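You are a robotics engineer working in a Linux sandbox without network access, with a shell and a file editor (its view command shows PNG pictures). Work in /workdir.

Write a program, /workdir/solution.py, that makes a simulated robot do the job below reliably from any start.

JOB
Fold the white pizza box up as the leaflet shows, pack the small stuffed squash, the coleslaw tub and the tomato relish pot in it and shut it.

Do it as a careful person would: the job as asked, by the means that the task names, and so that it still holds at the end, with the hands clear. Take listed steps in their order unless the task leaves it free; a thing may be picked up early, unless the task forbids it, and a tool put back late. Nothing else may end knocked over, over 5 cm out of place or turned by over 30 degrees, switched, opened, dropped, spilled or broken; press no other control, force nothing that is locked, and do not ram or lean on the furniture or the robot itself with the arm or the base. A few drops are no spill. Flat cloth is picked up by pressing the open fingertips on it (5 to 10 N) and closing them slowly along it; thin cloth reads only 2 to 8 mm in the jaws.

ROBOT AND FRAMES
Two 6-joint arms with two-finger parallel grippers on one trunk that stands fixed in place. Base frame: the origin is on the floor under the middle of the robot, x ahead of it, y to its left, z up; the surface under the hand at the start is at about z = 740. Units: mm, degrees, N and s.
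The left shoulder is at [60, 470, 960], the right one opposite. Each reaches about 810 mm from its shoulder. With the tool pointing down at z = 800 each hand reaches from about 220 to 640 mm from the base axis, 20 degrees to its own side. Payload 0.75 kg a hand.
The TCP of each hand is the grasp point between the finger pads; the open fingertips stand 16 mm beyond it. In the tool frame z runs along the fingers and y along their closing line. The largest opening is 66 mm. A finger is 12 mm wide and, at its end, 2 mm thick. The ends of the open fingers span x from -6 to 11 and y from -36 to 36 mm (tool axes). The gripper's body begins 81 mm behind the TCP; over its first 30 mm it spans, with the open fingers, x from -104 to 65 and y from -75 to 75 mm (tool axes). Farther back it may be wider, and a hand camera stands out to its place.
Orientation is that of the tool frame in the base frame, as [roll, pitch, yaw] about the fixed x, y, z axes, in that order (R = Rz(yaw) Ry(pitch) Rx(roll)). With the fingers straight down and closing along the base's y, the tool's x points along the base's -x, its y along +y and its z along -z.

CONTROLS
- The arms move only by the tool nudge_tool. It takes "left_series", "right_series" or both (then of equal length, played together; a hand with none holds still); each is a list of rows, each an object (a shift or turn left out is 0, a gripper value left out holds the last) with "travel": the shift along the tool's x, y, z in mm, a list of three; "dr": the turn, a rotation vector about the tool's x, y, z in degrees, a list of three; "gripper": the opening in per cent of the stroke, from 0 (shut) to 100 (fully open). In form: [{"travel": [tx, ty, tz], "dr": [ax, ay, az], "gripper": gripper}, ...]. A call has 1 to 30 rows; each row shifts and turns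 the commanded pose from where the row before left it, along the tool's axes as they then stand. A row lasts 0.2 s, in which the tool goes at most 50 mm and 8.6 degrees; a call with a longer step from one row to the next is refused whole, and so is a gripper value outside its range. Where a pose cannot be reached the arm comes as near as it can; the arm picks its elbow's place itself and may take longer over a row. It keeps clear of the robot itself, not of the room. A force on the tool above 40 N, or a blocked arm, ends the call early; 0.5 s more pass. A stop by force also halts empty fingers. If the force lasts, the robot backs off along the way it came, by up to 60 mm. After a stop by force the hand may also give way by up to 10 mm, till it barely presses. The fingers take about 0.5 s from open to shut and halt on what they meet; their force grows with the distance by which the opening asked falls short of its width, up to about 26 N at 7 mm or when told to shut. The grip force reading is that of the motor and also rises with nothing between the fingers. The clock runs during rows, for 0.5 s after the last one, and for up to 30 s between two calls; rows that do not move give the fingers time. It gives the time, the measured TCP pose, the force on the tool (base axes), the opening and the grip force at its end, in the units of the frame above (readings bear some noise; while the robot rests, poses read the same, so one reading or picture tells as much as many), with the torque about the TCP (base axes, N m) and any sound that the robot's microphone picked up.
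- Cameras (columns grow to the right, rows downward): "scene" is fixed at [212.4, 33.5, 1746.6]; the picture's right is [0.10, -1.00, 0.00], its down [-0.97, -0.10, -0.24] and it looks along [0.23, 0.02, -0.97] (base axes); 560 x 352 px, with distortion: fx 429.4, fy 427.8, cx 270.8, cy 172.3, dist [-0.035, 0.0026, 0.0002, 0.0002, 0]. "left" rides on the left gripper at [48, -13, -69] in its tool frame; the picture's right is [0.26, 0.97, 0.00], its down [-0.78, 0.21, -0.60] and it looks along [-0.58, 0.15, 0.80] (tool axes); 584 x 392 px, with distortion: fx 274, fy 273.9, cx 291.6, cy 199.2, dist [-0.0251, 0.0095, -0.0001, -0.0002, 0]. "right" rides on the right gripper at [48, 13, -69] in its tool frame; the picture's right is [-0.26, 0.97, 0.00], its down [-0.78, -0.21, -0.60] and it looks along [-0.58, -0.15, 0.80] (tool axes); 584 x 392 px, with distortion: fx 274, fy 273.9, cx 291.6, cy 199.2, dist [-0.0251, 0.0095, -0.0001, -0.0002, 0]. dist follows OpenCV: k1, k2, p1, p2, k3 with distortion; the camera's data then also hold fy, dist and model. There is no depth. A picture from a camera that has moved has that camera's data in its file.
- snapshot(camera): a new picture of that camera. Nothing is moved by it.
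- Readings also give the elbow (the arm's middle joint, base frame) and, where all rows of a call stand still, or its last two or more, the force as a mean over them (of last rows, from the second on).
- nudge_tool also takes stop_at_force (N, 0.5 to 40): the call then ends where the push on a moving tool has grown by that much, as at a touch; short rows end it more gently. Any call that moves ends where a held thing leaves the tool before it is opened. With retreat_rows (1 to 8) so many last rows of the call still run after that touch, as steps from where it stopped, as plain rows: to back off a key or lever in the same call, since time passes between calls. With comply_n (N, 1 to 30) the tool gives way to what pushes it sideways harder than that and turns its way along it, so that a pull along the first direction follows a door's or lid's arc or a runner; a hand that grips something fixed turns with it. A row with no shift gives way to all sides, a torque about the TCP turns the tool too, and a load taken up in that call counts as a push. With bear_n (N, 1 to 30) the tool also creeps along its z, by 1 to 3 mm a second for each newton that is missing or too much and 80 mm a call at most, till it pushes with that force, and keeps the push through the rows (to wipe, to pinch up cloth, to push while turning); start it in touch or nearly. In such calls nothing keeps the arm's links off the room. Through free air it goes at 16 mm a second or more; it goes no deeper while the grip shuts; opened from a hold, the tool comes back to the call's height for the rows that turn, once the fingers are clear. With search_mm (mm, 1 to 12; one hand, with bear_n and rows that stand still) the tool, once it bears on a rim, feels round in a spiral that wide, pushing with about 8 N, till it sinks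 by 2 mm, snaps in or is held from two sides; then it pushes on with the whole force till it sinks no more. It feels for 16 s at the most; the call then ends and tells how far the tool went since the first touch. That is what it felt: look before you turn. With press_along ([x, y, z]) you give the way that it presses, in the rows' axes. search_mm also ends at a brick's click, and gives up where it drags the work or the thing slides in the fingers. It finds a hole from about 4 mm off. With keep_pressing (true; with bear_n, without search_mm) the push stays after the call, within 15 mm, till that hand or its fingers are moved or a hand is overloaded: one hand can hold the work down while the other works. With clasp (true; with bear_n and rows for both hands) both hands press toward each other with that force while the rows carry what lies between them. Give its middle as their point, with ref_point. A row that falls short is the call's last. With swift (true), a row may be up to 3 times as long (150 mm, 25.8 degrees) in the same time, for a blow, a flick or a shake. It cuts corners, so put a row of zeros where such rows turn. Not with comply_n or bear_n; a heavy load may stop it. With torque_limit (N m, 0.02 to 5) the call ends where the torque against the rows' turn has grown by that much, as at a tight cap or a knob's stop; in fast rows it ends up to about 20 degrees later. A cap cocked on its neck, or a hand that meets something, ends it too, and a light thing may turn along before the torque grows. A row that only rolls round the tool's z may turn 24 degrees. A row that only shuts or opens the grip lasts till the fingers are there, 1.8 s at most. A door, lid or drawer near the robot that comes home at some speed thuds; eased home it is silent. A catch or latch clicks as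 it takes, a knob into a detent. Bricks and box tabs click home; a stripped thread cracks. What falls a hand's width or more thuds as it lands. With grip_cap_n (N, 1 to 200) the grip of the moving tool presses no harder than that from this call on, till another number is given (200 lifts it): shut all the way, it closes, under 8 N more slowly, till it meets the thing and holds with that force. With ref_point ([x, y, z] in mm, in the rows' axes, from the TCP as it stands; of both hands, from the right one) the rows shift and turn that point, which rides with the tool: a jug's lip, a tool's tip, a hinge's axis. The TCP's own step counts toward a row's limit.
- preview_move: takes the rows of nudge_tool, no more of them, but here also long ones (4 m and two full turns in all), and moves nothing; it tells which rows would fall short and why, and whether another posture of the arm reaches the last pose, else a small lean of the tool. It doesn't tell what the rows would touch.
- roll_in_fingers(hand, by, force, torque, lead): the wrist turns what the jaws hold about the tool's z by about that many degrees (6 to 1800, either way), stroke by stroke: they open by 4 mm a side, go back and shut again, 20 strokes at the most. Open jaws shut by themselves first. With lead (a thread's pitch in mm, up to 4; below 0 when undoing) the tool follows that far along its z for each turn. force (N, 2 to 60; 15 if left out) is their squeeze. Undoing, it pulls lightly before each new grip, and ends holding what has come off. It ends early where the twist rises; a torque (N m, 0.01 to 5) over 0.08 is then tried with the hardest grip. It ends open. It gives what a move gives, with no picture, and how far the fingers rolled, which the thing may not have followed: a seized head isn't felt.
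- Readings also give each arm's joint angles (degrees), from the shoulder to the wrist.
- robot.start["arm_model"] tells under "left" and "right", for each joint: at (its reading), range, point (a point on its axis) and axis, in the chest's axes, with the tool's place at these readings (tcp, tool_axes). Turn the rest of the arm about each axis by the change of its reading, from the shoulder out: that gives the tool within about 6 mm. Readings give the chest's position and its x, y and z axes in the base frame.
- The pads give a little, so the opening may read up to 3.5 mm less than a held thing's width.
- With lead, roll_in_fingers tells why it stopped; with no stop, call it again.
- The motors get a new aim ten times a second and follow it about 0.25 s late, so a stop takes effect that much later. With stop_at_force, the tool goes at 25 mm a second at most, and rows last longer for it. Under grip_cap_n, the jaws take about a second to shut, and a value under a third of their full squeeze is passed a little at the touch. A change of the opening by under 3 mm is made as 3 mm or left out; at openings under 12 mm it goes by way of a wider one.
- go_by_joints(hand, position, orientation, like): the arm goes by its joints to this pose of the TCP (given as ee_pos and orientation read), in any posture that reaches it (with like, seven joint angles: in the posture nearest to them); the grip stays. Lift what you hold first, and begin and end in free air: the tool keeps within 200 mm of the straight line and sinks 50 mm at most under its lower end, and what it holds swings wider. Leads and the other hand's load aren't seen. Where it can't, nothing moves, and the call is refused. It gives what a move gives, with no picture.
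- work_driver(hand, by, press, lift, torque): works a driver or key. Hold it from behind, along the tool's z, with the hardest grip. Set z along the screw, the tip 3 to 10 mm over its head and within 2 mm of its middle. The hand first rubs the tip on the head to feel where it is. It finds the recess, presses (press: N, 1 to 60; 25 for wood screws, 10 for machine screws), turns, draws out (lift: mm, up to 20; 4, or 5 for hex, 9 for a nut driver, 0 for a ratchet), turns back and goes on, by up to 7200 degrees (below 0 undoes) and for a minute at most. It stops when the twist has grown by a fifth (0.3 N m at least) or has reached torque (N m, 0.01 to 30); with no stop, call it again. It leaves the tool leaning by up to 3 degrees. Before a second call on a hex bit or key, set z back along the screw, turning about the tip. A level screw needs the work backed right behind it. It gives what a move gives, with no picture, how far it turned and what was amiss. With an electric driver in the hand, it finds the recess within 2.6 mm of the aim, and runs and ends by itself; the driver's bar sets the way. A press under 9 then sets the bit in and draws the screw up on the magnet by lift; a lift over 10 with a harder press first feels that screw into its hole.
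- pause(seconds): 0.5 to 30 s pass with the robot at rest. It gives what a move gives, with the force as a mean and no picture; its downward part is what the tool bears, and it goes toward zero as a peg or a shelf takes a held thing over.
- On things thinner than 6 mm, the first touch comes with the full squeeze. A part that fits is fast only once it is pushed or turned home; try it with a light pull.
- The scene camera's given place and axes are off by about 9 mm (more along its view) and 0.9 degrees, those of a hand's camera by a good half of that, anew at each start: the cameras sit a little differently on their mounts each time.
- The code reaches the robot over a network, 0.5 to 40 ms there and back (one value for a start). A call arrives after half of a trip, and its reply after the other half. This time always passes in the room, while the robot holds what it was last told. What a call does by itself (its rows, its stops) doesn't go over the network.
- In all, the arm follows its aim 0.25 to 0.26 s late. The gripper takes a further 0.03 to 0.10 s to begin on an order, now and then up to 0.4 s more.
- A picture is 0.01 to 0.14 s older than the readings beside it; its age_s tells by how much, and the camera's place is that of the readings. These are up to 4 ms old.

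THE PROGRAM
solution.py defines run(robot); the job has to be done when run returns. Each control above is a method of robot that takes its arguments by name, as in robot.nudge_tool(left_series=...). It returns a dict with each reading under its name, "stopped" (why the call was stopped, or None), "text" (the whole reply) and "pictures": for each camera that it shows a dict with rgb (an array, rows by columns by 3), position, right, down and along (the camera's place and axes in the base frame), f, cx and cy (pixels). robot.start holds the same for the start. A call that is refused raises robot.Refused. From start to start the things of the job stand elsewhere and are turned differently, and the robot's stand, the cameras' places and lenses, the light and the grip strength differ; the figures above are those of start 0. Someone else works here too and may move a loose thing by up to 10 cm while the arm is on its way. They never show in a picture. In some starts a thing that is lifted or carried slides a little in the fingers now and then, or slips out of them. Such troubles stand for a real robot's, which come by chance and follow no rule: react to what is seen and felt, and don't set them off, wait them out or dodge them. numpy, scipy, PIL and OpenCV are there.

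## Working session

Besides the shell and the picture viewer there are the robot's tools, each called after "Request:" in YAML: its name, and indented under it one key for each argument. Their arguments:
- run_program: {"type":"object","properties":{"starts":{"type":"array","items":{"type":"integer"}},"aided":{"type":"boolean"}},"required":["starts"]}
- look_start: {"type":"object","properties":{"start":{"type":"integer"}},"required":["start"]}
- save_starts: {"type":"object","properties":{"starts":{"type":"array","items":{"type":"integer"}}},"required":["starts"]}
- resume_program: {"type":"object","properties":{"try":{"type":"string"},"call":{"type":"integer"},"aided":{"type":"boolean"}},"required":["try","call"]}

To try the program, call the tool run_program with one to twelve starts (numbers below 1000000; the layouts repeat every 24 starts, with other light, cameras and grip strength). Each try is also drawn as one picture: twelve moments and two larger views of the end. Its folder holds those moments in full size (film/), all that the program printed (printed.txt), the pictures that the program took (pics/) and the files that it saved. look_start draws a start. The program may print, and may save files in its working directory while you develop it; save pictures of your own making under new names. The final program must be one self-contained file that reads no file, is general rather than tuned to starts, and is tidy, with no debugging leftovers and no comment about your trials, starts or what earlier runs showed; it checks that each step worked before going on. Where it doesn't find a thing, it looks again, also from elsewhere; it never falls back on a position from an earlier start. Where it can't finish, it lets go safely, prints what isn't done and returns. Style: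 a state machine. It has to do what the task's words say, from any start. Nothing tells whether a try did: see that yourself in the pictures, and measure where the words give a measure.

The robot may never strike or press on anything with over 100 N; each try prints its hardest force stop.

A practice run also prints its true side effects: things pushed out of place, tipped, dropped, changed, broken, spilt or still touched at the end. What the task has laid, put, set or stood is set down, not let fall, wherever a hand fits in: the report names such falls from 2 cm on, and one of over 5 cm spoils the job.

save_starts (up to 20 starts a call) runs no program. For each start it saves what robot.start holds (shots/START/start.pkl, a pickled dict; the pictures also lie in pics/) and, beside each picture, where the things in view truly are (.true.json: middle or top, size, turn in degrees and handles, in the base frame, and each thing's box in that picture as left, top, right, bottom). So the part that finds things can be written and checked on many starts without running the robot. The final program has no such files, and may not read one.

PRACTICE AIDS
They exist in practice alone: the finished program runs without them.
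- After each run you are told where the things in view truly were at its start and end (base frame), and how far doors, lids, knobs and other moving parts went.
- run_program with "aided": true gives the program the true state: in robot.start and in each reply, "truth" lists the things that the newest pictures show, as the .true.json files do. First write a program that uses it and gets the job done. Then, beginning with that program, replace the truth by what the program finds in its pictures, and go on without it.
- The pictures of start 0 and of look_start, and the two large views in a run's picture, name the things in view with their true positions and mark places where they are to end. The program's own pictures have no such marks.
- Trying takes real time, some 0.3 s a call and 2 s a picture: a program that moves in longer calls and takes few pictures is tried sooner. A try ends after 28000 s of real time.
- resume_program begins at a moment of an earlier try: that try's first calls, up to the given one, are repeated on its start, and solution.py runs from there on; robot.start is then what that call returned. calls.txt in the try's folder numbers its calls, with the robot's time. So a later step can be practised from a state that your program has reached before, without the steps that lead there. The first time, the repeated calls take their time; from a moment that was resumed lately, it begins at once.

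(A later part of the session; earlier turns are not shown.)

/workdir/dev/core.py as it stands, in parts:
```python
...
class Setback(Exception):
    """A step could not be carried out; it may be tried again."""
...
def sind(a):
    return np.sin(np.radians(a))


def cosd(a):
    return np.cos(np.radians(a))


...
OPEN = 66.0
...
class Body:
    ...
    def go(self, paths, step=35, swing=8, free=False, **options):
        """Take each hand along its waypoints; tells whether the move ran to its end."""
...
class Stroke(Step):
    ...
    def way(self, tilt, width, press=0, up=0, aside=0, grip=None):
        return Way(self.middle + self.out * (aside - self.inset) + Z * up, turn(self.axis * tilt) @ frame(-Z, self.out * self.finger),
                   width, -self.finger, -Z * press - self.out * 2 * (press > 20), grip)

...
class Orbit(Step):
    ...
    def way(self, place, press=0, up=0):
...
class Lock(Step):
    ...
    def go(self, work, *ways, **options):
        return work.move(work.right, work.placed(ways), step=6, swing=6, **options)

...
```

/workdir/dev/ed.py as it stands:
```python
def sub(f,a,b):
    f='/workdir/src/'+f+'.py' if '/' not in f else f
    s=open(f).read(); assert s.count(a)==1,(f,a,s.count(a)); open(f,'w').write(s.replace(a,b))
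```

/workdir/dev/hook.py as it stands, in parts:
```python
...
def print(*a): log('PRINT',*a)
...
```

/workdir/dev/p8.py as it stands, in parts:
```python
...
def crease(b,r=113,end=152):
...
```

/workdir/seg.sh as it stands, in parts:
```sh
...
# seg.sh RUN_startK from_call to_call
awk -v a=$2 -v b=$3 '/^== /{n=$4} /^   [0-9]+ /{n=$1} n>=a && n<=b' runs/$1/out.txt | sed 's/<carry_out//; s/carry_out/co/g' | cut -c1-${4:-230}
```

```bash
cd /workdir/dev; cat > _f.py <<'EOF'
from ed import sub
sub('g_fold','''        self.go(work, self.way(y + 1, z, -12, self.WIDE, 9, 1))
        self.go(work, self.way(y, z, -12, self.CLOSE, 9, 1))
''','''        self.go(work, self.way(y + 6, z, -12, self.WIDE, 9, 1))
        self.go(work, self.way(y + 5, z, -12, self.CLOSE, 9, 1))
''')
sub('g_fold','''(41, 31, 0, 12, 0),
                                                  (54, 31, 2, 11, 0), (67, 31, 3, 9, -1), (80, 31, 4, 7, -2)):''','''(41, 32, 0, 12, 0),
                                                  (54, 34, 2, 12, 0), (67, 35, 3, 10, 0), (80, 33, 4, 7, -2)):''')
EOF
python3 _f.py; cd ..; awk '/== bend_flaps/{c=1} /== raise_lid/{c=0} c' runs/093_start27/out.txt | grep -v "home_in\|travel" | sed 's/<carry_out//' | awk '/fwg/{d=1} d' | head -48 | cut -c1-200
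```

```text
 STEP Stroke {'crease': 'fwg', 'finger': -1, 'middle': array([97.3, -207.0, 2.8])} margin 32 at [453.1 -85.8] -2 cpu 2.3
  LOOK 76 right 71 0.78 blur 1.0 moved [0.7 -0.2] 0.1 err [1.8 -1.0] 0.7 rise 0.6 [0.0 -0.3] 0.1s
   370 rock:1537<land r e [1.5 -0.6 0.4] tip [81.4 -207.7 8.1] F [7.0 2.2 20.7] op 66.0/1 box 452,-85 -3
   371 rock:1539<land r e [-1.8 -2.1 -0.7] tip [78.3 -209.0 2.6] F [7.7 2.8 12.2] op 65.1/0 box 452,-85 -3
  LOOK 77 right 23 0.87 blur 1.3 moved [-0.8 0.3] 0.0 err [1.0 -0.7] 0.7 rise -0.0 [-0.2 -0.1] 0.0s
   373 land:1528 r e [-1.4 -2.9 -0.1] tip [78.7 -208.4 2.5] F [6.2 0.4 24.3] op 64.2/0 box 451,-86 -3
   374 bend:1555 r e [-0.6 -3.0 -0.4] tip [79.1 -208.7 2.5] F [5.1 0.8 26.2] op 62.0/10 box 451,-86 -3
   375 bend:1556 r e [-3.5 -3.6 -1.0] tip [78.4 -209.1 2.4] F [0.9 -1.8 25.3] op 58.6/0 box 449,-86 -3
   376 bend:1556 r e [-6.7 -3.6 -1.9] tip [78.0 -209.3 2.7] F [1.9 -0.9 23.2] op 50.8/0 box 449,-86 -3
   377 bend:1556 r e [-7.3 -3.5 -2.5] tip [76.8 -209.1 3.0] F [-1.9 -0.7 22.4] op 46.5/0 box 450,-86 -3
   378 straighten:1585 r e [-2.9 -2.6 -0.5] tip [77.6 -208.7 2.5] F [-1.6 -1.9 20.7] op 65.4/0 box 450,-86 -3
   379 withdraw:1336 r e [-1.9 -0.8 -2.8] tip [72.6 -207.7 85.3] F [0.3 0.3 -2.7] op 65.4/0 box 452,-85 -3
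  LOOK 78 right 89 0.84 blur 1.0 moved [0.7 -0.0] -0.2 err [1.7 -0.7] 0.6 rise 0.1 [0.0 0.1] fwg 11(0)~2.8 0.5s
== bend_flaps call 380 t 609 cpu 36 angles ns=90 fs=89 nfe=90 ffe=89 nbe=98 fbe=102 fw=90 wt=83 iw=96 fwg=11
 STEP Stroke {'crease': 'fwg', 'finger': -1, 'middle': array([97.3, -207.0, 2.8])} margin 32 at [453.7 -85.8] -2 cpu 0.0
  LOOK 79 right 69 0.76 blur 1.0 moved [-0.4 -0.6] 0.3 err [1.3 -1.3] 0.9 rise 0.3 [0.0 -0.1] fwg 12(0)~2.0 0.1s
   386 touch:1351<land r e [1.3 -1.1 0.5] tip [80.3 -208.2 3.1] F [8.5 3.2 19.8] op 64.8/0 box 452,-85 -3
  LOOK 80 right 15 0.69 blur 1.6 moved [0.1 -0.6] -0.2 err [1.4 -1.8] 0.6 rise 0.0 [-0.2 -0.1] fwg 10(0)~1.8 0.0s
   388 land:1528 r e [-2.3 -0.6 -0.3] tip [79.9 -208.6 2.6] F [6.9 2.9 22.5] op 64.2/0 box 451,-85 -3
   389 bend:1555 r e [-0.9 -0.8 -0.3] tip [79.9 -208.8 2.7] F [11.5 3.1 19.9] op 60.5/9 box 451,-85 -3
   390 bend:1556 r e [-6.2 -1.5 -1.1] tip [78.8 -209.4 2.8] F [1.6 0.1 26.3] op 49.6/0 fwg=2 box 450,-85 -3
   391 bend:1556 r e [-8.0 -0.9 -2.7] tip [78.5 -209.0 3.1] F [-0.7 0.2 20.9] op 40.9/0 box 450,-85 -3
   392 bend:1556 r e [-5.9 -0.9 -1.7] tip [78.1 -208.4 3.2] F [-4.9 -0.6 26.9] op 40.0/0 box 450,-85 -3
   394 straighten:1585 r e [-1.6 1.9 -0.2] tip [79.7 -206.6 2.7] F [-3.3 -0.8 22.4] op 66.0/0 box 451,-85 -3
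   395 withdraw:1336 r e [0.9 -1.4 -4.2] tip [77.1 -209.3 83.8] F [-0.2 0.5 -2.4] op 66.0/0 box 452,-85 -3
  LOOK 81 right 86 0.83 blur 1.0 moved [0.3 -0.2] 0.3 err [1.7 -2.1] 0.9 rise 0.2 [0.2 0.2] fwg 15(2)~3.1 0.5s
== bend_flaps call 396 t 632 cpu 36 angles ns=90 fs=89 nfe=90 ffe=89 nbe=98 fbe=103 fw=90 wt=83 iw=96 fwg=15
 STEP Stroke {'crease': 'fwg', 'finger': -1, 'middle': array([97.3, -207.0, 2.8])} margin 32 at [453.6 -87.1] -2 cpu 0.0
  LOOK 82 right 76 0.80 blur 1.0 moved [-0.1 0.1] 0.1 err [1.6 -1.9] 0.9 rise -0.1 [0.1 -0.2] fwg 14(2)~2.1 0.1s
   402 touch:1351<land r e [0.6 0.9 -0.1] tip [79.2 -206.6 2.7] F [6.5 2.9 17.7] op 65.4/0 box 452,-85 -3
  LOOK 83 right 15 0.69 blur 1.6 moved [0.2 -0.6] -0.3 err [1.9 -2.5] 0.7 rise 0.0 [-0.1 -0.1] fwg 12(2)~1.9 0.0s
   404 land:1528 r e [-0.6 1.9 0.0] tip [79.2 -206.8 2.8] F [10.9 3.3 25.2] op 64.8/0 box 452,-85 -3
   405 bend:1555 r e [-1.4 1.0 -0.2] tip [78.3 -207.4 2.7] F [11.3 3.0 18.9] op 62.0/9 box 451,-85 -3
   406 bend:1556 r e [-8.8 -0.2 -1.6] tip [76.3 -207.7 2.8] F [-0.4 -1.1 22.8] op 47.7/0 box 450,-86 -3
   407 bend:1556 r e [-8.2 0.2 -1.9] tip [76.1 -207.2 3.1] F [-3.5 -0.0 22.6] op 43.7/0 box 450,-86 -3
   408 bend:1556 r e [-6.7 0.8 -2.0] tip [76.3 -206.5 2.9] F [-7.9 -0.7 27.7] op 38.8/0 box 450,-86 -3
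   410 straighten:1585 r e [-2.1 3.3 -0.5] tip [79.1 -204.9 2.6] F [-3.8 -1.6 21.4] op 66.0/1 box 450,-86 -3
   411 withdraw:1336 r e [-2.0 0.7 -3.4] tip [69.7 -208.2 84.6] F [1.6 1.1 -2.2] op 65.7/0 box 452,-86 -2
  LOOK 84 right 90 0.85 blur 1.1 moved [-0.8 -1.0] 0.4 err [0.9 -2.5] 0.1 rise 0.2 [0.0 0.3] fwg 16(0)~3.4 0.6s
== bend_flaps call 412 t 654 cpu 37 angles ns=90 fs=89 nfe=90 ffe=89 nbe=98 fbe=103 fw=90 wt=82 iw=95 fwg=16
 STEP Stroke {'crease': 'fwg', 'finger': -1, 'middle': array([97.3, -207.0, 2.8])} margin 31 at [452.9 -88.6] -2 cpu 0.0
  LOOK 85 right 76 0.80 blur 1.0 moved [-0.1 0.3] 0.1 err [0.8 -2.2] 0.2 rise -0.0 [0.0 -0.1] iw 94(98)~1.8 fwg 14(0)~2.3 0.1s
   418 touch:1351<land r e [-0.3 -0.8 -0.1] tip [74.5 -209.6 2.8] F [-1.1 -1.2 20.1] op 65.4/0 box 452,-86 -2
  LOOK 86 right 12 0.62 blur 1.6 moved [0.5 -0.5] -0.3 err [1.3 -2.7] -0.1 rise 0.0 [-0.2 -0.0] iw 94(98)~2.0 fwg 13(0)~2.1 0.0s
   420 land:1528 r e [-0.5 0.1 -0.3] tip [74.5 -209.7 2.8] F [5.9 -0.1 25.6] op 64.8/0 box 452,-86 -2
   421 bend:1555 r e [0.4 0.1 0.0] tip [74.3 -209.8 3.0] F [11.5 2.7 18.6] op 63.2/9 box 452,-86 -2
   422 bend:1556 r e [-6.7 -0.9 -1.4] tip [76.3 -208.4 2.9] F [-2.9 -0.7 26.0] op 48.7/0 box 451,-87 -3
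   423 bend:1556 r e [-6.1 -0.1 -1.6] tip [76.0 -207.8 3.3] F [-2.7 -0.5 21.5] op 44.3/0 box 451,-87 -3
```

```bash
cd /workdir; cat src/d_see.py
```

```text
# ---------------------------------------------------------------- seeing the box

class View:
    """A picture freed of distortion, with its camera's place in the room."""

    DIRECTIONS = 16

    def __init__(self, picture, eye, axes, pivot):
        self.eye, self.axes, self.pivot = eye, axes, pivot
        self.focal, self.middle = vec(picture["f"], picture["fy"]), vec(picture["cx"], picture["cy"])
        lens = np.array([[picture["f"], 0, picture["cx"]], [0, picture["fy"], picture["cy"]], [0, 0, 1]])
        self.rgb = cv2.undistort(np.asarray(picture["rgb"], np.uint8), lens, vec(*picture["dist"]))
        self.size = vec(*self.rgb.shape[1::-1])
        smooth = cv2.GaussianBlur(self.rgb.astype("f4"), (0, 0), .8)
        self.colour = smooth * (200 / np.percentile(smooth.reshape(-1, 3)[::7], 97, axis=0)).astype("f4")
        red, green, blue = cv2.split(self.colour)
        self.green = (green - red) / (green + red + 20) / .08
        shade = -np.log(blue + 15) / .3
        self.channels = shade, self.green, np.maximum(self.green, -.3) + .6 * shade
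        self.dark = np.maximum(red, green) < 66
        self.covered = cv2.morphologyEx(self.dark.astype("f4"), cv2.MORPH_OPEN, np.ones((8, 8), "u1"))
        self.hidden = cv2.dilate(self.covered, np.ones((9, 9), "u1"))
        for mask in (self.covered, self.hidden):
            mask[:3] = mask[-3:] = mask[:, :3] = mask[:, -3:] = 1
        self._votes = {}

    def pixels(self, points):
        seen = (points - self.eye) @ self.axes
        return seen[..., :2] / np.maximum(seen[..., 2:], 1) * self.focal + self.middle

    def rays(self, pixels):
        flat = (pixels - self.middle) / self.focal
        return unit(np.concatenate([flat, np.ones_like(flat[..., :1])], -1)) @ self.axes.T

    def on_level(self, pixels, height):
        rays = self.rays(pixels)
        return self.eye + rays * (height - self.eye[2]) / np.minimum(rays[..., 2:], -1e-3)

    def nudged(self, rise, tilt):
        """The same picture with the camera raised, and tilted about its pivot."""
        other, spin = copy.copy(self), turn([*tilt, 0])
        other.pivot = self.pivot + rise * Z
        other.eye, other.axes = other.pivot + spin @ (self.eye - self.pivot), spin @ self.axes
        return other

    def carried(self, seen, known):
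        """The same picture with the camera moved so that the box, as it was seen, lies where it is known to."""
        other = copy.copy(self)
        other.eye, other.pivot = known.at(*seen.local(self.eye)), known.at(*seen.local(self.pivot))
        other.axes = known.axes @ seen.axes.T @ self.axes
        return other

    @staticmethod
    def sample(image, pixels):
        parts = np.array_split(pixels.astype("f4").reshape(1, -1, 2), pixels.size // 60000 + 1, axis=1)
        values = [cv2.remap(image, part, None, cv2.INTER_LINEAR, borderMode=cv2.BORDER_REPLICATE) for part in parts if part.size]
        return np.hstack(values or [[]]).reshape(pixels.shape[:-1])

    def votes(self, slack):
        """Half-size maps of how well an edge of each kind and direction, or a face, fits within some pixels."""
        if slack not in self._votes:
            disc = cv2.getStructuringElement(cv2.MORPH_ELLIPSE, (slack | 1, slack | 1))
            clear, maps = 1 - self.hidden[::2, ::2], []
            for channel in self.channels:
                dx, dy = (cv2.Sobel(cv2.pyrDown(channel), cv2.CV_32F, *d, scale=.25) for d in ((1, 0), (0, 1)))
                for angle in np.arange(self.DIRECTIONS) * 360 / self.DIRECTIONS:
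                    c, s = float(cosd(angle)), float(sind(angle))
                    step = np.clip(2.2 * (c * dx + s * dy - 1.4 * np.abs(c * dy - s * dx)) - .2, 0, 1) * clear
                    maps.append((cv2.blur(cv2.dilate(step, disc), (3, 3)) - .35) * clear)
            maps.append(-cv2.erode((self.green[::2, ::2] > .6) * clear, disc))
            self._votes[slack] = np.array(maps, "f4")
        return self._votes[slack]


class Edges:
    """The edges of the box that a view should show, each with the way its picture gets greener or darker."""

    def __init__(self, view, box):
        self.frames = origins, axes = box.frames()
        inward = np.array([panel.out for panel in PANELS]) * np.tan(np.radians(np.clip(box.angles, 0, 130) / 2))[:, None]
        flat = SHEET.points - CARD / 2 * inward[SHEET.valley]
        points = origins[SHEET.panel] + np.einsum("nij,nj->ni", axes[SHEET.panel], flat)
        pixels = view.pixels(points)
        index = np.flatnonzero(np.all((pixels > -40) & (pixels < view.size + 40), 1)
                               & ((points - view.eye) @ view.axes[:, 2] > 40))
        points, pixels = points[index], pixels[index]
        along = view.pixels(points + np.einsum("nij,nj->ni", axes[SHEET.panel[index]], SHEET.tangents[index])) - pixels
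        normals = unit(along[:, ::-1] * [1, -1] + 1e-9)
        distance = norm(points - view.eye)
        aside = normals * np.maximum(.7 * view.focal[0] / distance, .6)[:, None]
        reach, shade = SHEET.shades(self.frames, view.eye, view.rays(np.concatenate([pixels + aside, pixels - aside])))
        reach, shade = reach.reshape(2, -1), shade.reshape(2, -1)
        rim = reach.max(0) > 1e8
        step = np.where(rim, np.sign(reach[0] - reach[1]), shade[0] - shade[1])
        slot = index >= SHEET.first_slot
        step[slot] = -1
        keep = (np.abs(reach.min(0) - distance) < 5) & (np.abs(step) > .15) & ~(slot & rim)
        bright = np.where(step > 0, shade[1], shade[0]) < .1
        self.points, self.panel, self.channel = points[keep], SHEET.panel[index][keep], (rim * (1 + bright))[keep]
        self.normals = (normals * np.sign(step)[:, None])[keep]
        self.weights = (np.minimum(norm(along), 1) * np.where(rim, 1, np.minimum(.8 * np.abs(step), .6)))[keep]

    def measure(self, view, window):
        """How far each edge lies from its place along its normal, how clear it is, and whether it is in sight."""
        pixels = view.pixels(self.points)
        steps = np.arange(-window - 2, window + 2.1, .5)
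        line = pixels[:, None] + steps[:, None] * self.normals[:, None]
        along = self.normals[:, None, ::-1] * [1.5, -1.5]
        profile = np.choose(self.channel[:, None], [sum(view.sample(channel, line + k * along) for k in (-1, 0, 1)) / 3
                                                    for channel in view.channels])
        clear = view.sample(view.hidden, line)[:, 3:-3] < .5
        rise, steps = (profile[:, 6:] - profile[:, :-6]) * clear, steps[3:-3]
        before, peak, after = rise[:, :-2], rise[:, 1:-1], rise[:, 2:]
        worth = (peak >= before) * (peak > after) * (before != 0) * (after != 0) * np.clip(2.5 * peak - .3, 0, 1)
        each, best = np.arange(len(pixels)), np.argmax(worth * np.exp(-(steps[1:-1] / window) ** 2), 1)
        a, b, c = before[each, best], peak[each, best], after[each, best]
        offsets = steps[1:-1][best] + .25 * np.clip((a - c) / np.minimum(a - 2 * b + c, -1e-6), -1, 1)
        return offsets, worth[each, best], clear[:, len(steps) // 2]

    def slopes(self, view, pivot):
        """Pixels along the normals for each mm or degree of the box's place, the camera's error and the creases."""
        seen = (self.points - view.eye) @ view.axes
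        scaled = self.normals * view.focal / seen[:, 2:]
        pull = np.column_stack([scaled, -(scaled * seen[:, :2]).sum(1) / seen[:, 2]]) @ view.axes.T
        origins, axes = self.frames
        creases = origins + np.einsum("kij,kj->ki", axes, [panel.crease for panel in PANELS])
        hinges = np.einsum("kij,kj->ki", axes, np.cross([panel.out for panel in PANELS], Z))
        bends = (np.cross(self.points[:, None] - creases, pull[:, None]) * hinges).sum(2) * CARRIED[self.panel]
        turns = np.column_stack([np.cross(self.points - pivot, pull)[:, 2],
                                 -np.cross(self.points - view.pivot, pull)[:, :2], bends])
        return np.column_stack([pull * [1, 1, -1], np.radians(turns)])


class Fit(NamedTuple):
    """The box and the corrected view that explain a picture."""
    box: Box
    view: View
    score: float
    share: float  # of the edges in sight, those that were found
    blur: float  # how unsure the box's place is under the view's pivot
    found: np.ndarray  # for each panel, the found and the missed edges
    missed: np.ndarray

    def good(self):
        return self.share > .62 and self.score > 12


def refine(view, expected, start, doubt, windows=(7, 5, 3, 2.5, 2)):
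    """Draw the box onto the edges near it. doubt: of its place and yaw, and of the camera's height and tilt."""
    place, yaw, rise, tilt = doubt
    spread = np.concatenate([[place, place, rise, yaw, tilt, tilt], expected.doubts])
    pivot = vec(*view.pivot[:2], TABLE)
    change = np.concatenate([(start.at(*expected.local(pivot)) - pivot)[:2], [0, start.yaw - expected.yaw, 0, 0],
                             start.angles - expected.angles])

    def state():
        box = expected.moved(change[:2], change[3], pivot)._replace(angles=expected.angles + change[6:])
        return box, view.nudged(change[2], change[4:6])

    for window in windows:
        box, seen = state()
        edges = Edges(seen, box)
        if len(edges.points) < 5:
            return Fit(box, seen, -np.inf, 0, np.inf, *np.zeros((2, len(PANELS))))
        offsets, worth, in_sight = edges.measure(seen, window)
        slopes, step = edges.slopes(seen, pivot + vec(*change[:2], 0)), np.zeros(len(change))
        for scale in (.7 * window, .45 * window, .3 * window):
            weights = edges.weights * worth / (1 + ((offsets - slopes @ step) / scale) ** 2) ** 2 / .8 ** 2
            normal = slopes.T @ (slopes * weights[:, None]) + np.diag(spread ** -2.)
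            step = np.linalg.solve(normal, slopes.T @ (weights * offsets) - change / spread ** 2)
        change = change + step
    box, seen = state()
    left = np.sqrt(np.diag(np.linalg.inv(normal)))
    hits = worth / (1 + ((offsets - slopes @ step) / 1.3) ** 4)
    found, missed = (np.bincount(edges.panel, edges.weights * in_sight * w, len(PANELS)) for w in (hits, 1 - hits))
    score = found.sum() - .5 * missed.sum() - np.log1p((change / spread) ** 2 / 2).sum()
    return Fit(box._replace(doubts=left[6:]), seen, score, found.sum() / (found.sum() + missed.sum() + 1),
               norm(left[:2]), found, missed)


def search(view, box, reach, spin, pitch):
    """The best place for a box of this shape within some mm and degrees, tried pitch mm apart, and its score."""
    edges = Edges(view, box)
    spots = edges.frames[0][SHEET.spot_panel] + np.einsum("nij,nj->ni", edges.frames[1][SHEET.spot_panel], SHEET.spots)
    if len(edges.points) < 5:
        return -np.inf, box
    pivot = np.average(edges.points, 0, edges.weights)
    votes = view.votes(int(np.clip(pitch * view.focal[0] / norm(pivot - view.eye) * .8, 2, 15)))
    heading = np.round(atand(*edges.normals.T[::-1]) * View.DIRECTIONS / 360).astype(int) % View.DIRECTIONS
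    layers = np.concatenate([heading + View.DIRECTIONS * edges.channel, np.full(len(spots), len(votes) - 1)])
    weights = np.concatenate([edges.weights, np.ones(len(spots))]).astype("f4")
    points = np.concatenate([edges.points, spots])
    steps = pitch * np.arange(-int(reach / pitch), int(reach / pitch) + 1)
    shifts = np.array([(x, y, 0) for x in steps for y in steps if np.hypot(x, y) <= reach + pitch / 2])
    moves, results = (shifts @ view.axes).astype("f4")[:, None], []
    for angle in pitch / 2 * np.arange(-int(2 * spin / pitch), int(2 * spin / pitch) + 1):
        seen = ((pivot + (points - pivot) @ about(2, angle).T - view.eye) @ view.axes).astype("f4")
        depth = np.maximum(seen[:, 2] + moves[..., 2], 1)
        column, row = (np.clip((seen[:, k] + moves[..., k]) / depth * float(view.focal[k] / 2) + float(view.middle[k] / 2 + .5),
                               0, votes.shape[2 - k] - 1).astype("i4") for k in (0, 1))
        scores = votes[layers, row, column] @ weights
        results.append((scores.max(), box.moved(shifts[scores.argmax()], angle, pivot)))
    return max(results, key=lambda result: result[0])


def locate(view, expected, doubt):
    """Find the box in a view: a search over its place and its least known creases, then a fine fit."""
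    place, yaw = doubt[:2]
    unsure = [panel for panel in np.argsort(-expected.doubts) if expected.doubts[panel] > 3]

    def bendings(box, panel, pitch):
        reach = int(2.2 * expected.doubts[panel] / pitch)
        angles = expected.angles[panel] + pitch * np.arange(-reach, reach + 1)
        return [box.bent(panel, angle, expected.doubts[panel]) for angle in angles if angle > min(expected.angles[panel], 0) - pitch]

    def ranked(results):
        return [box for _, box in sorted(results, key=lambda result: -result[0])]

    pitch = float(np.clip(place / 2.5, 3, 10))
    shapes = bendings(expected, unsure[0], 10) if unsure else [expected]
    turns = 12 * np.arange(-int(yaw / 6), int(yaw / 6) + 1)
    starts = ranked(search(view, shape.moved(NOWHERE, angle), 2.5 * place, min(2.5 * yaw, 7 if len(turns) > 1 else 15), pitch)
                    for shape in shapes for angle in turns)
    fits = []
    for box in starts[:3]:
        if pitch > 5:
            box = search(view, box, pitch, pitch / 2, 3)[1]
        for panel in sorted(unsure):
            box = ranked(search(view, shape, 0, 0, 4) for shape in bendings(box, panel, 5))[0]
        fits.append(refine(view, expected, box, doubt))
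    return max(fits, key=lambda fit: fit.score)


def camera_mount(side, picture):
    """Where a hand's camera sits in the tool frame, from the outlines of the open fingers against the card."""
    eye, axes = nominal_mount(side)
    view, marks = View(picture, eye, axes, NOWHERE), []
    for s in (-1, 1):
        inner, outer, end = vec(-1.8, s * 33, 14.6), vec(8, s * 35.1, 14.6), vec(8, s * 33, 14.6)
        for corner, run, out in ((inner, vec(-.365, s * .101, -1), -X), (outer, vec(.201, s * .434, -1), X)):
            marks += [(corner + t * run, run, out) for t in np.linspace(3, 35, 9)]
        marks += [(inner + t * (end - inner), X, Z) for t in np.linspace(.2, .7, 5)]
    points, runs, outs = np.swapaxes(marks, 0, 1)
    bright = cv2.GaussianBlur(view.rgb[..., 1].astype("f4"), (0, 0), .7)

    def project(error):
        view.eye, view.axes = eye + error[:3], axes @ turn(error[3:])
        return view.pixels(points)

    error = np.zeros(6)
    for window, scale in ((45, 10), (30, 5), (15, 3), (8, 1.5), (4, .5), (3, .3)):
        pixels = project(error)
        normals = unit((view.pixels(points + .1 * runs) - pixels)[:, ::-1] * [1, -1])
        normals *= np.sign(((view.pixels(points + .1 * outs) - pixels) * normals).sum(1))[:, None]
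        steps = np.arange(-window - 2, window + 2.1, .25)
        profile = view.sample(bright, pixels[:, None] + steps[:, None] * normals[:, None])
        rise = (profile[:, 12:-4] - profile[:, 4:-12]) * (profile[:, :-16] < .55 * profile[:, 16:])
        found, clear = pixels + steps[8:-8][rise.argmax(1)][:, None] * normals, rise.max(1) > 15
        error = least_squares(lambda e: np.concatenate([((project(e) - found) * normals).sum(1) * clear, e[:3] * .1, e[3:] * 2]),
                              error, loss="cauchy", f_scale=scale).x
    agreed = np.mean(clear & (norm(project(error) - found) < 1.2))
    return agreed, (view.eye, view.axes)
```

```bash
cd /workdir; cat > st.py <<'EOF'
import sys,re,glob
for f in sorted(glob.glob('runs/%s_start*/out.txt'%sys.argv[1])):
    cur=None; res={}; ang={}
    for l in open(f):
        if l.startswith(' STEP') or l.startswith('==') or l.startswith(' CARRY'):
            if cur: res.setdefault(cur[0],[]).append('%s%d>%d'%(cur[2],cur[1],ang.get(cur[0],0)))
            cur=None
            m=re.match(r" STEP \w*Stroke \{'crease': '(\w+)', 'finger': (-?1)",l)
            if m: cur=[m[1],0,'' ]
        elif re.match(r'   \d+ ',l):
            for k,v in re.findall(r'(\w+)=(-?\d+)',l):
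                ang[k]=int(v)
            if cur: cur[1]=max(cur[1],ang.get(cur[0],0))
    print(f.split('/')[1][4:],' | '.join(k+' '+' '.join(v) for k,v in res.items()))
EOF
python3 st.py 093 | cut -c1-330; python3 st.py 092 | cut -c1-300
```

```text
start0 fs 37>15 68>34 138>75 143>88 | ns 28>15 72>34 133>71 141>87 | wt 38>15 52>22 66>30 133>77 | fw 37>15 63>30 88>50 87>51 86>51 87>51 85>51 80>51 87>51 90>51 85>51 87>51 88>51 88>51 85>51 89>51 86>51 85>51
start10 ns 28>14 65>31 130>68 141>86 | fs 38>17 65>30 129>68 139>76 145>88 | wt 40>14 54>26 88>42 144>80 | fw 37>16 64>30 72>37 89>49 | fl 46>18 116>60 172>103 | nw 45>20 92>45 | fwg 47>18 83>47
start15 fs 28>17 75>37 136>72 142>88 | ns 37>17 80>31 135>72 140>86 | wt 0>0 39>15 56>26 90>42 144>79 | fw 36>16 63>29 87>48 | fl 50>20 125>67 172>103 | nw 48>20 90>51 | fwg 48>21 93>50
start16 fs 38>16 76>38 135>72 143>88 | ns 40>15 67>35 134>71 141>87 | wt 41>16 56>26 86>38 132>76 | fw 34>16 65>29 78>40 87>48 83>49 86>38 86>38 88>50 86>50 89>50 86>50 87>50 88>50 86>50 86>50 87>50 88>50 | fl 52>22 118>60 114>64 172>103 | fwg 34>22 87>52 | nw 49>19 91>52
start17 fs 41>19 81>40 136>73 142>87 | ns 40>14 71>36 136>73 142>86 | wt 39>15 58>27 94>44 148>80 | fw 36>16 66>30 84>33 89>50 | nw 45>17 90>52 | fwg 51>21 86>46 | fl 50>22 126>68 172>103
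start26 fs 39>17 68>31 131>69 142>87 | ns 38>13 63>29 131>68 144>87 | wt 41>15 59>26 92>44 148>82 | fw 39>16 48>21 63>16 57>24 68>32 91>52 | nw 46>20 87>46 | fl 48>21 128>70 172>103 | fwg 34>19 82>44
start27 fs 38>16 68>32 132>71 142>86 | ns 36>15 78>36 137>73 141>86 | wt 39>14 59>26 95>49 146>78 | fw 39>16 73>34 89>50 | fwg 0>0 2>2 2>2 2>2 2>2 4>4 6>6 73>40 89>51 | nw 17>4 52>22 90>51 | fl 46>20 122>63 172>103
start31 fs 38>17 76>31 130>70 142>86 | ns 40>15 74>36 137>73 140>87 | wt 40>15 55>25 82>41 140>76 | fw 36>14 64>30 86>47 | fl 50>20 122>65 172>103 | nw 49>20 83>47 | fwg 34>16 73>40 93>53
start37 ns 39>14 72>36 135>72 142>87 | fs 28>15 69>33 135>70 142>87 | wt 42>16 58>27 92>44 150>85 | fw 38>15 65>31 89>50 89>51 83>51 84>51 82>51 86>47 88>49 | nw 45>19 88>50 | fwg 34>21 89>51 | fl 47>20 121>64 172>103
start6 fs 14>6 44>17 79>37 136>73 141>84 | ns 36>15 75>35 131>70 140>85 | wt 0>0 40>14 52>24 85>40 131>76 | fw 38>15 64>30 87>49 88>51 86>51 85>51 86>51 85>51 87>51 86>51 88>51 86>51 86>51 88>49 84>49 86>48 84>49 85>49
start8 fs 40>15 76>35 137>73 143>89 | ns 37>16 80>38 133>70 141>86 | wt 42>16 61>28 134>75 | fw 40>15 66>31 89>51 | fl 50>21 125>65 172>103 | nw 48>19 88>50 | fwg 50>22 90>51
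start9 ns 39>15 77>37 135>73 142>88 | fs 27>15 74>35 136>74 143>88 | wt 41>15 60>26 93>47 150>82 | fw 36>15 69>30 86>49 | fl 50>22 127>68 172>103 | nw 49>20 87>47 | fwg 46>21 83>43
start1 fs 39>18 78>30 130>69 142>86 | ns 38>17 81>38 136>74 142>88 | wt 40>15 57>26 88>43 144>80 | fw 37>16 65>29 85>48 86>50 90>51 88>51 | fwg 50>21 91>47 | fl 50>20 121>62 172>103 | nw 48>19 91>47
start11 fs 37>16 75>36 136>73 140>84 | ns 40>14 64>32 132>69 140>85 | wt 40>14 52>23 67>32 138>78 | fw 38>16 64>30 86>48 | fl 48>21 124>67 172>103 | fwg 49>20 92>46 | nw 49>20 93>52
start16 fs 36>16 72>34 135>72 142>87 | ns 40>15 70>36 133>72 142>87 | wt 2>2 42>16 58>26 86>40 132>73 | fw 37>14 64>28 88>49 89>52 87>51 89>51 88>51 90>51 88>50 85>50 90>50 89>51 88>51 90>51 87>50 89>51 90>51 88>51
start18 ns 39>14 72>35 133>71 143>87 | fs 37>16 76>37 137>74 145>88 | wt 41>15 60>28 142>79 | fw 38>16 64>29 87>50 | fwg 47>21 94>47 | nw 47>20 93>53 | fl 49>22 125>67 172>103
start26 fs 28>15 68>32 134>72 143>87 | ns 36>14 64>30 132>69 143>87 | wt 43>16 61>28 137>77 | fw 38>16 47>18 51>24 72>27 89>50 90>84 85>54 88>53 87>50 87>53 86>53 76>52 85>53 88>53 86>52 84>53 88>53 85>52
start27 fs 36>16 68>33 129>70 138>82 142>86 | ns 36>15 73>34 132>71 140>85 | wt 39>14 52>23 65>30 131>74 | fw 37>14 51>22 66>30 88>50 90>51 86>51 89>51 88>51 | fwg 16>1 50>20 77>43 | fl 50>20 121>64 172>103 | nw 16>8 75>40 94>53
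start28 fs 36>16 70>34 136>74 141>83 | ns 36>16 73>37 136>73 140>87 | wt 42>16 55>24 73>34 138>74 | fw 36>14 68>30 88>49 | fwg 48>20 90>51 | nw 48>21 93>53 | fl 48>19 120>65 172>103
start29 fs 28>16 75>32 133>72 143>87 | ns 38>16 77>36 136>73 141>87 | wt 41>14 62>29 132>74 | fw 37>15 66>31 89>51 88>51 | nw 47>20 90>51 | fwg 44>21 93>53 | fl 48>21 124>64 172>103
start31 fs 37>16 75>36 137>73 143>88 | ns 37>16 80>37 137>74 142>86 | wt 38>16 56>26 92>43 148>81 | fw 36>16 64>30 87>49 90>51 91>51 90>51 86>52
start37 ns 37>14 72>35 130>69 141>87 | fs 29>16 68>32 132>71 144>88 | wt 23>13 54>24 74>36 132>74 | fw 35>14 64>25 87>49 | fl 48>22 121>64 172>104 | nw 48>19 85>48 | fwg 47>20 78>44
start8 fs 38>17 73>36 138>74 143>87 | ns 38>17 78>37 137>74 141>87 | wt 41>15 56>26 88>42 142>79 | fw 35>15 66>30 86>43 90>52 89>51 91>52 89>52 90>52 89>52 89>52 87>52 88>51 89>51 | nw 47>19 90>52 | fwg 50>21 90>51 | fl 52>22 123>66 172>103
start9 ns 39>16 72>37 136>72 142>88 | fs 28>16 75>36 138>74 145>87 | wt 40>14 58>26 86>40 137>76 | fw 36>15 66>31 84>47 | fl 51>22 120>62 172>103 | nw 48>21 88>51 | fwg 50>22 85>46
```

```bash
cd /workdir/dev; cat > _f.py <<'EOF'
from ed import sub
sub('g_fold','''    ASIDE = 6

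''','''    ASIDE, LOW = 6, 20  # a panel that looks lower than this may be lying flat

''')
sub('g_fold','''        return OPEN - self.crease.length * (cosd(rest) - .1 * sind(rest))
''','''        return OPEN - self.crease.length * (1 if rest < self.LOW else cosd(rest) - .1 * sind(rest))
''')
sub('g_fold','''            if rest < 7:
                work.home_in''','''            if rest < self.LOW:
                work.home_in''')
sub('g_fold','''+ 1 and (rest >= 7 or level < -.6):''','''+ 1 and (rest >= self.LOW or level < -.6):''')
sub('g_fold','''[crease.panel])

    def land''','''[crease.panel])
        if work.box.angles[crease.panel] < min(rest + 3, crease.rest):
            raise Setback("the card did not come up")

    def land''')
sub('j_main','PATIENCE = 18','PATIENCE = 22')
EOF
python3 _f.py; cd ..; cat src/h_lid.py
```

```text
# ---------------------------------------------------------------- the lid

def by_lid(x, along, out, back, total):
    """A point along the lid from its crease and out from its inner face, with the back wall and the lid at these angles."""
    return (vec(x, -WALL_Y - WALL * cosd(back), CARD / 2 + WALL * sind(back))
            + along * vec(0, -cosd(total), sind(total)) + out * vec(0, sind(total), cosd(total)))


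class RaiseLid(Step):
    """The left hand holds the floor down. The right one lifts the lid by a wing, then takes it in the fork of its
    fingers and leans it far over the box, so that it stays standing."""
    side = -1
    PRESS, FARTHEST = 19, 152
    ANCHORS = (5, -79, 27), (16, -62, 26), (14, -80, 33)  # place, heading and tilt at which the hand clears the front wall

    def __init__(self, box, y, heading, tilt, wing, finger):
        ahead = vec(cosd(heading), sind(heading), 0)
        self.anchor = Way(vec(-20, y, CARD), frame(ahead * sind(tilt) - Z * cosd(tilt), -ahead), 0)
        self.wing, self.finger, self.flat = wing, finger, lid_angle(box) < 14
        self.keys = {-1: [self.anchor.shifted(Z * 90), self.anchor, self.retreat()],
                     1: [self.fork(22, back=90)] + [self.fork(angle) for angle in (22, 60, 97, 125, self.FARTHEST)]}
        self.more_keys = {1: [self.pinch(0, 50, 95), self.pinch(0, 50), self.pinch(62)]} if self.flat else {}

    @classmethod
    def options(cls, box):
        return [cls(box, *anchor, wing, finger) for anchor in cls.ANCHORS for wing in (1, -1) for finger in (1, -1)]

    def retreat(self):
        return self.anchor.shifted(vec(-10, 170, 135))

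    def pinch(self, angle, width=3, height=9, inset=2):
        return Way(by_lid(self.wing * (LID_X - inset), 75, height, angle, angle), about(0, -.45 * angle) @ frame(-Z, -X),
                   width, self.wing, grip=0 if width <= 3 else None)

    def fork(self, angle, width=OPEN, off=0, down=0, back=0):
        """The lower fingertip lies on the lid's outer face, and the flap between the fingers."""
        axes = about(0, np.clip(160 - angle, 12, 75)) @ frame(-Z, Y * self.finger)
        point = by_lid(0, 113 + np.clip((70 - angle) / 3, 0, 15), -CARD / 2 - off, min(angle, 90), angle)
        return Way(point - back * axes[:, 2], axes, width, -self.finger, down * vec(0, cosd(angle), -sind(angle)))

    def carry_out(self, work):
        left = work.left
        work.approach(left, self.anchor.shifted(Z * 90)._replace(width=OPEN))
        work.glide(left, work.placed([self.anchor.shifted(Z * 60), self.anchor.shifted(Z * 10)]), grip_cap_n=200)
        work.touch(left, self.anchor._replace(push=-Z * self.PRESS))
        if self.flat:
            self.lift(work)
        self.lean_over(work)
        for panel, angle, doubt in ((BACK, 46, 7), (LID, 30, 7), (NEAR_WING, 38, 6), (FAR_WING, 38, 6), (FLAP, 103, 3)):
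            work.box = work.box.bent(panel, angle, doubt)
        work.park([work.right], work.ceiling() + 15)
        work.glide(left, [left.here()._replace(width=OPEN)] * 3)
        if not work.see(left) or work.box.doubts[[BACK, LID]].max() > 4:
            work.find(left, (BACK, LID))

    def lift(self, work):
        hand = work.right
        work.approach(hand, self.pinch(0, OPEN, 95, 6))
        work.home_in(hand, work.placed([self.pinch(0, 52, 50, 6), self.pinch(0, 52, 9, 6)]))
        closing = [self.pinch(0, *way) for way in ((36, 6, 4), (28, 7, 3), (20, 8), (12, 9))]
        work.move(hand, work.placed(closing + [self.pinch(0)] * 4), grip_cap_n=200)
        if not 1 < hand.opening < 7:
            raise Setback("the lid's wing is not between the fingers")
        if not work.move(hand, work.placed([self.pinch(angle) for angle in (10, 20, 30, 40, 50, 62)]), step=12, grip_cap_n=16):
            work.box = work.box.bent(BACK, 10, 8)
            raise Setback("the lid's wing slipped away")
        work.wait(4)
        work.move(hand, work.placed([self.pinch(angle) for angle in (50, 40, 32)]), step=20)
        work.move(hand, work.placed([self.pinch(32, width, inset=5) for width in (15, 30, 45, 50)]))
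        work.box = work.box.bent(BACK, 21, 6).bent(WINGS[self.wing], 50, 4)
        work.withdraw(hand, [self.pinch(32, 50, inset=5).shifted(Z * 50), self.pinch(0, OPEN, 160, 5)])
        if lid_angle(work.box) < 14:
            raise Setback("the lid has not come up")

    def lean_over(self, work):
        hand, left, start = work.right, work.left, lid_angle(work.box)
        work.travel(hand, self.fork(start, off=9, back=90).placed(work.box), work.ceiling() + 30)
        work.home_in(hand, work.placed([self.fork(start, off=9, back=55)]), within=2.5)
        work.glide(hand, work.placed([self.fork(start, off=9)]), step=20)
        work.move(hand, work.placed([self.fork(angle) for angle in np.linspace(start, 97, 9)]), step=15, free=True)
        for more in (0, 3, 6):  # only a firm push toward its crease keeps the lid from shoving the box away
            work.move(hand, work.placed([self.fork(97, 46)] * 2 * (not more) + [self.fork(97, 46, down=8 + more)]), grip_cap_n=200)
            if hand.force[2] > 7:
                break
        work.move(left, work.placed([self.anchor, self.anchor.shifted(-85 * self.anchor.axes[:, 2]), self.retreat()]))
        onward = ((105, 46, 7 + more), (115, 46, 5 + .7 * more), (125, 46, 3 + .3 * more), (135, 50, 0), (145, 50, 0), (self.FARTHEST, 50, 0))
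        if work.move(hand, work.placed([self.fork(angle, width, down=down) for angle, width, down in onward]), step=12):
            work.wait(10)
        work.move(hand, work.placed([self.fork(angle, 52) for angle in (140, 130, 120)]
                                    + [self.fork(angle, off=.9 * (120 - angle)) for angle in (110, 100, 90, 80)]
                                    + [self.fork(80, off=36, back=60)]), step=15)


class Clasp(Step):
    """With shut fingers, each hand lays a wing in by its edge, and both bring the lid down between them.

    Near the end the fingers roll inward from the wings' edges onto the lid's, so that the walls can pass.
    """
    ALONG, LEAD, DRIFT, OUT, ROLLED = 105, 7, 19, 26.5, 147

    def __init__(self, box):
        self.back, self.start = box.angles[BACK], lid_angle(box)
        self.wings = {side: box.angles[wing] for side, wing in WINGS.items()}
        self.keys = {side: [self.lookout(side), self.on_wing(side, self.start, 0, gap=45),
                            self.on_wing(side, self.start, .7), self.on_wing(side, 105, .7), self.on_wing(side, 122, 1),
                            self.on_wing(side, self.ROLLED, 1), self.on_lid(side, 173, 9), self.on_lid(side, 173, 12, gap=25, up=70)]
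                     for side in WINGS}

    def point(self, x, along, out, total):
        share = np.clip((total - self.start) / (135 - self.start), 0, 1)
        return by_lid(x, along, out, self.back + (90 - self.back) * share, total) + Y * self.DRIFT * share

    @staticmethod
    def axes(side, total, out):
        trail = np.interp(total, [77, 110, 150, 175], [36, 28, 8, 0])
        return frame(-vec(side * sind(out), -cosd(out) * sind(trail), cosd(out) * cosd(trail)), -X)

    def lookout(self, side):
        return Way(vec(side * 185, -110, 225), self.axes(side, 175, self.OUT))

    def on_wing(self, side, total, share, press=0, gap=0):
        wing = self.wings[side] + (93 - self.wings[side]) * share
        x = LID_X + 40 * cosd(wing) + CARD / 2 * sind(wing) + 1.1 + gap
        return Way(self.point(side * x, self.ALONG, 40 * sind(wing) + self.LEAD, total), self.axes(side, total, self.OUT),
                   0, push=-X * side * press)

    def on_lid(self, side, total, out, press=0, gap=0, up=0):
        fingers = self.axes(side, self.ROLLED, self.OUT)[:, 2]
        depth = (40 + self.LEAD + CARD / 2) / (fingers @ vec(0, sind(self.ROLLED), cosd(self.ROLLED)))
        along = self.ALONG - depth * (fingers @ vec(0, -cosd(self.ROLLED), sind(self.ROLLED)))
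        axes = self.axes(side, total, out)
        contact = self.point(side * (LID_X + CARD / 2 + gap), along, -CARD / 2, total) + Z * up
        return Way(contact + axes @ vec(0, -side * (2.08 + .434 * depth), depth), axes, 0, push=-X * side * press)

    def both(self, work, way, poses, **options):
        return work.go({hand: work.placed([way(side, *pose) for pose in poses]) for side, hand in work.hands.items()}, **options)

    def carry_out(self, work):
        work.approach(work.right, self.lookout(1))
        work.travel(work.left, self.lookout(-1).placed(work.box), work.ceiling())
        work.align(work.left)
        self.__init__(work.box)
        for side, hand in work.hands.items():
            work.home_in(hand, work.placed([self.on_wing(side, self.start, 0, gap=gap) for gap in (45, 12)]), grip_cap_n=200)
        laying = [(self.start, share, press) for share, press in ((0, 0), (.15, 0), (.3, 1), (.45, 2), (.6, 3), (.7, 4))]
        rising = [(total, .7, 5) for total in np.linspace(self.start, max(self.start, 110), 6)[1:]]
        tucking = [(114, .8, 6), (118, .9, 7)] + [(total, 1, 8) for total in range(122, self.ROLLED + 1, 5)]
        rolling = [(self.ROLLED + k, out, 8) for k, out in enumerate((21, 15, 9))] + [(total, 9, 8) for total in (154, 159, 164, 169, 173)]
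        stages = ([(self.on_wing, laying), (self.on_wing, rising)] + [(self.on_wing, [pose] * 2) for pose in tucking]
                  + [(self.on_lid, [pose] * 2) for pose in rolling])
        if not all(self.both(work, way, poses) for way, poses in stages):
            work.box = work.box.bent(BACK, 60, 14).bent(LID, 45, 14)
            raise Setback("the lid would not come down")
        self.both(work, self.on_lid, [(173, 9, 4), (173, 9), (173, 9, 0, 15), (173, 12, 0, 25, 70)])
        work.park([work.left], 90)
        work.glide(work.right, [work.right.here().shifted(Z * 40)._replace(width=OPEN)])
        shut = work.box.bent(BACK, 87, 3).bent(LID, 77, 6).bent(NEAR_WING, 89, 2).bent(FAR_WING, 89, 2)
        work.decide(work.right, [shut, work.box.bent(BACK, 55, 10).bent(LID, 42, 10)])


class Press(Step):
    """Push the lid down until it is flush with the walls."""
    SPOT = vec(0, 52, WALL + CARD)

    def __init__(self, heading, tilt):
        self.way = Way(self.SPOT, lean(heading, tilt), 0)
        self.keys = {1: [self.way.shifted(Z * 85), self.way]}

    @classmethod
    def options(cls):
        return [cls(heading, tilt) for tilt in (0, 18) for heading in (90, 135, 45, 0, 180)]

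    def carry_out(self, work):
        hand, above = work.right, self.way.shifted(Z * 85)._replace(width=OPEN)
        work.approach(hand, above)
        work.home_in(hand, work.placed([self.way.shifted(Z * 62)]), grip_cap_n=200)
        work.move(hand, work.placed([self.way]), step=8)
        for press in (3, 6, 9, 13, 17):
            if work.box.local(hand.tip())[2] > self.SPOT[2] + 1.5:
                work.move(hand, work.placed([self.way._replace(push=-Z * press)]))
        work.wait(8)
        work.box = work.box.bent(BACK, 89, 2).bent(LID, 88, 5)
        work.withdraw(hand, [self.way, self.way.shifted(Z * 40), above], [LID])
```

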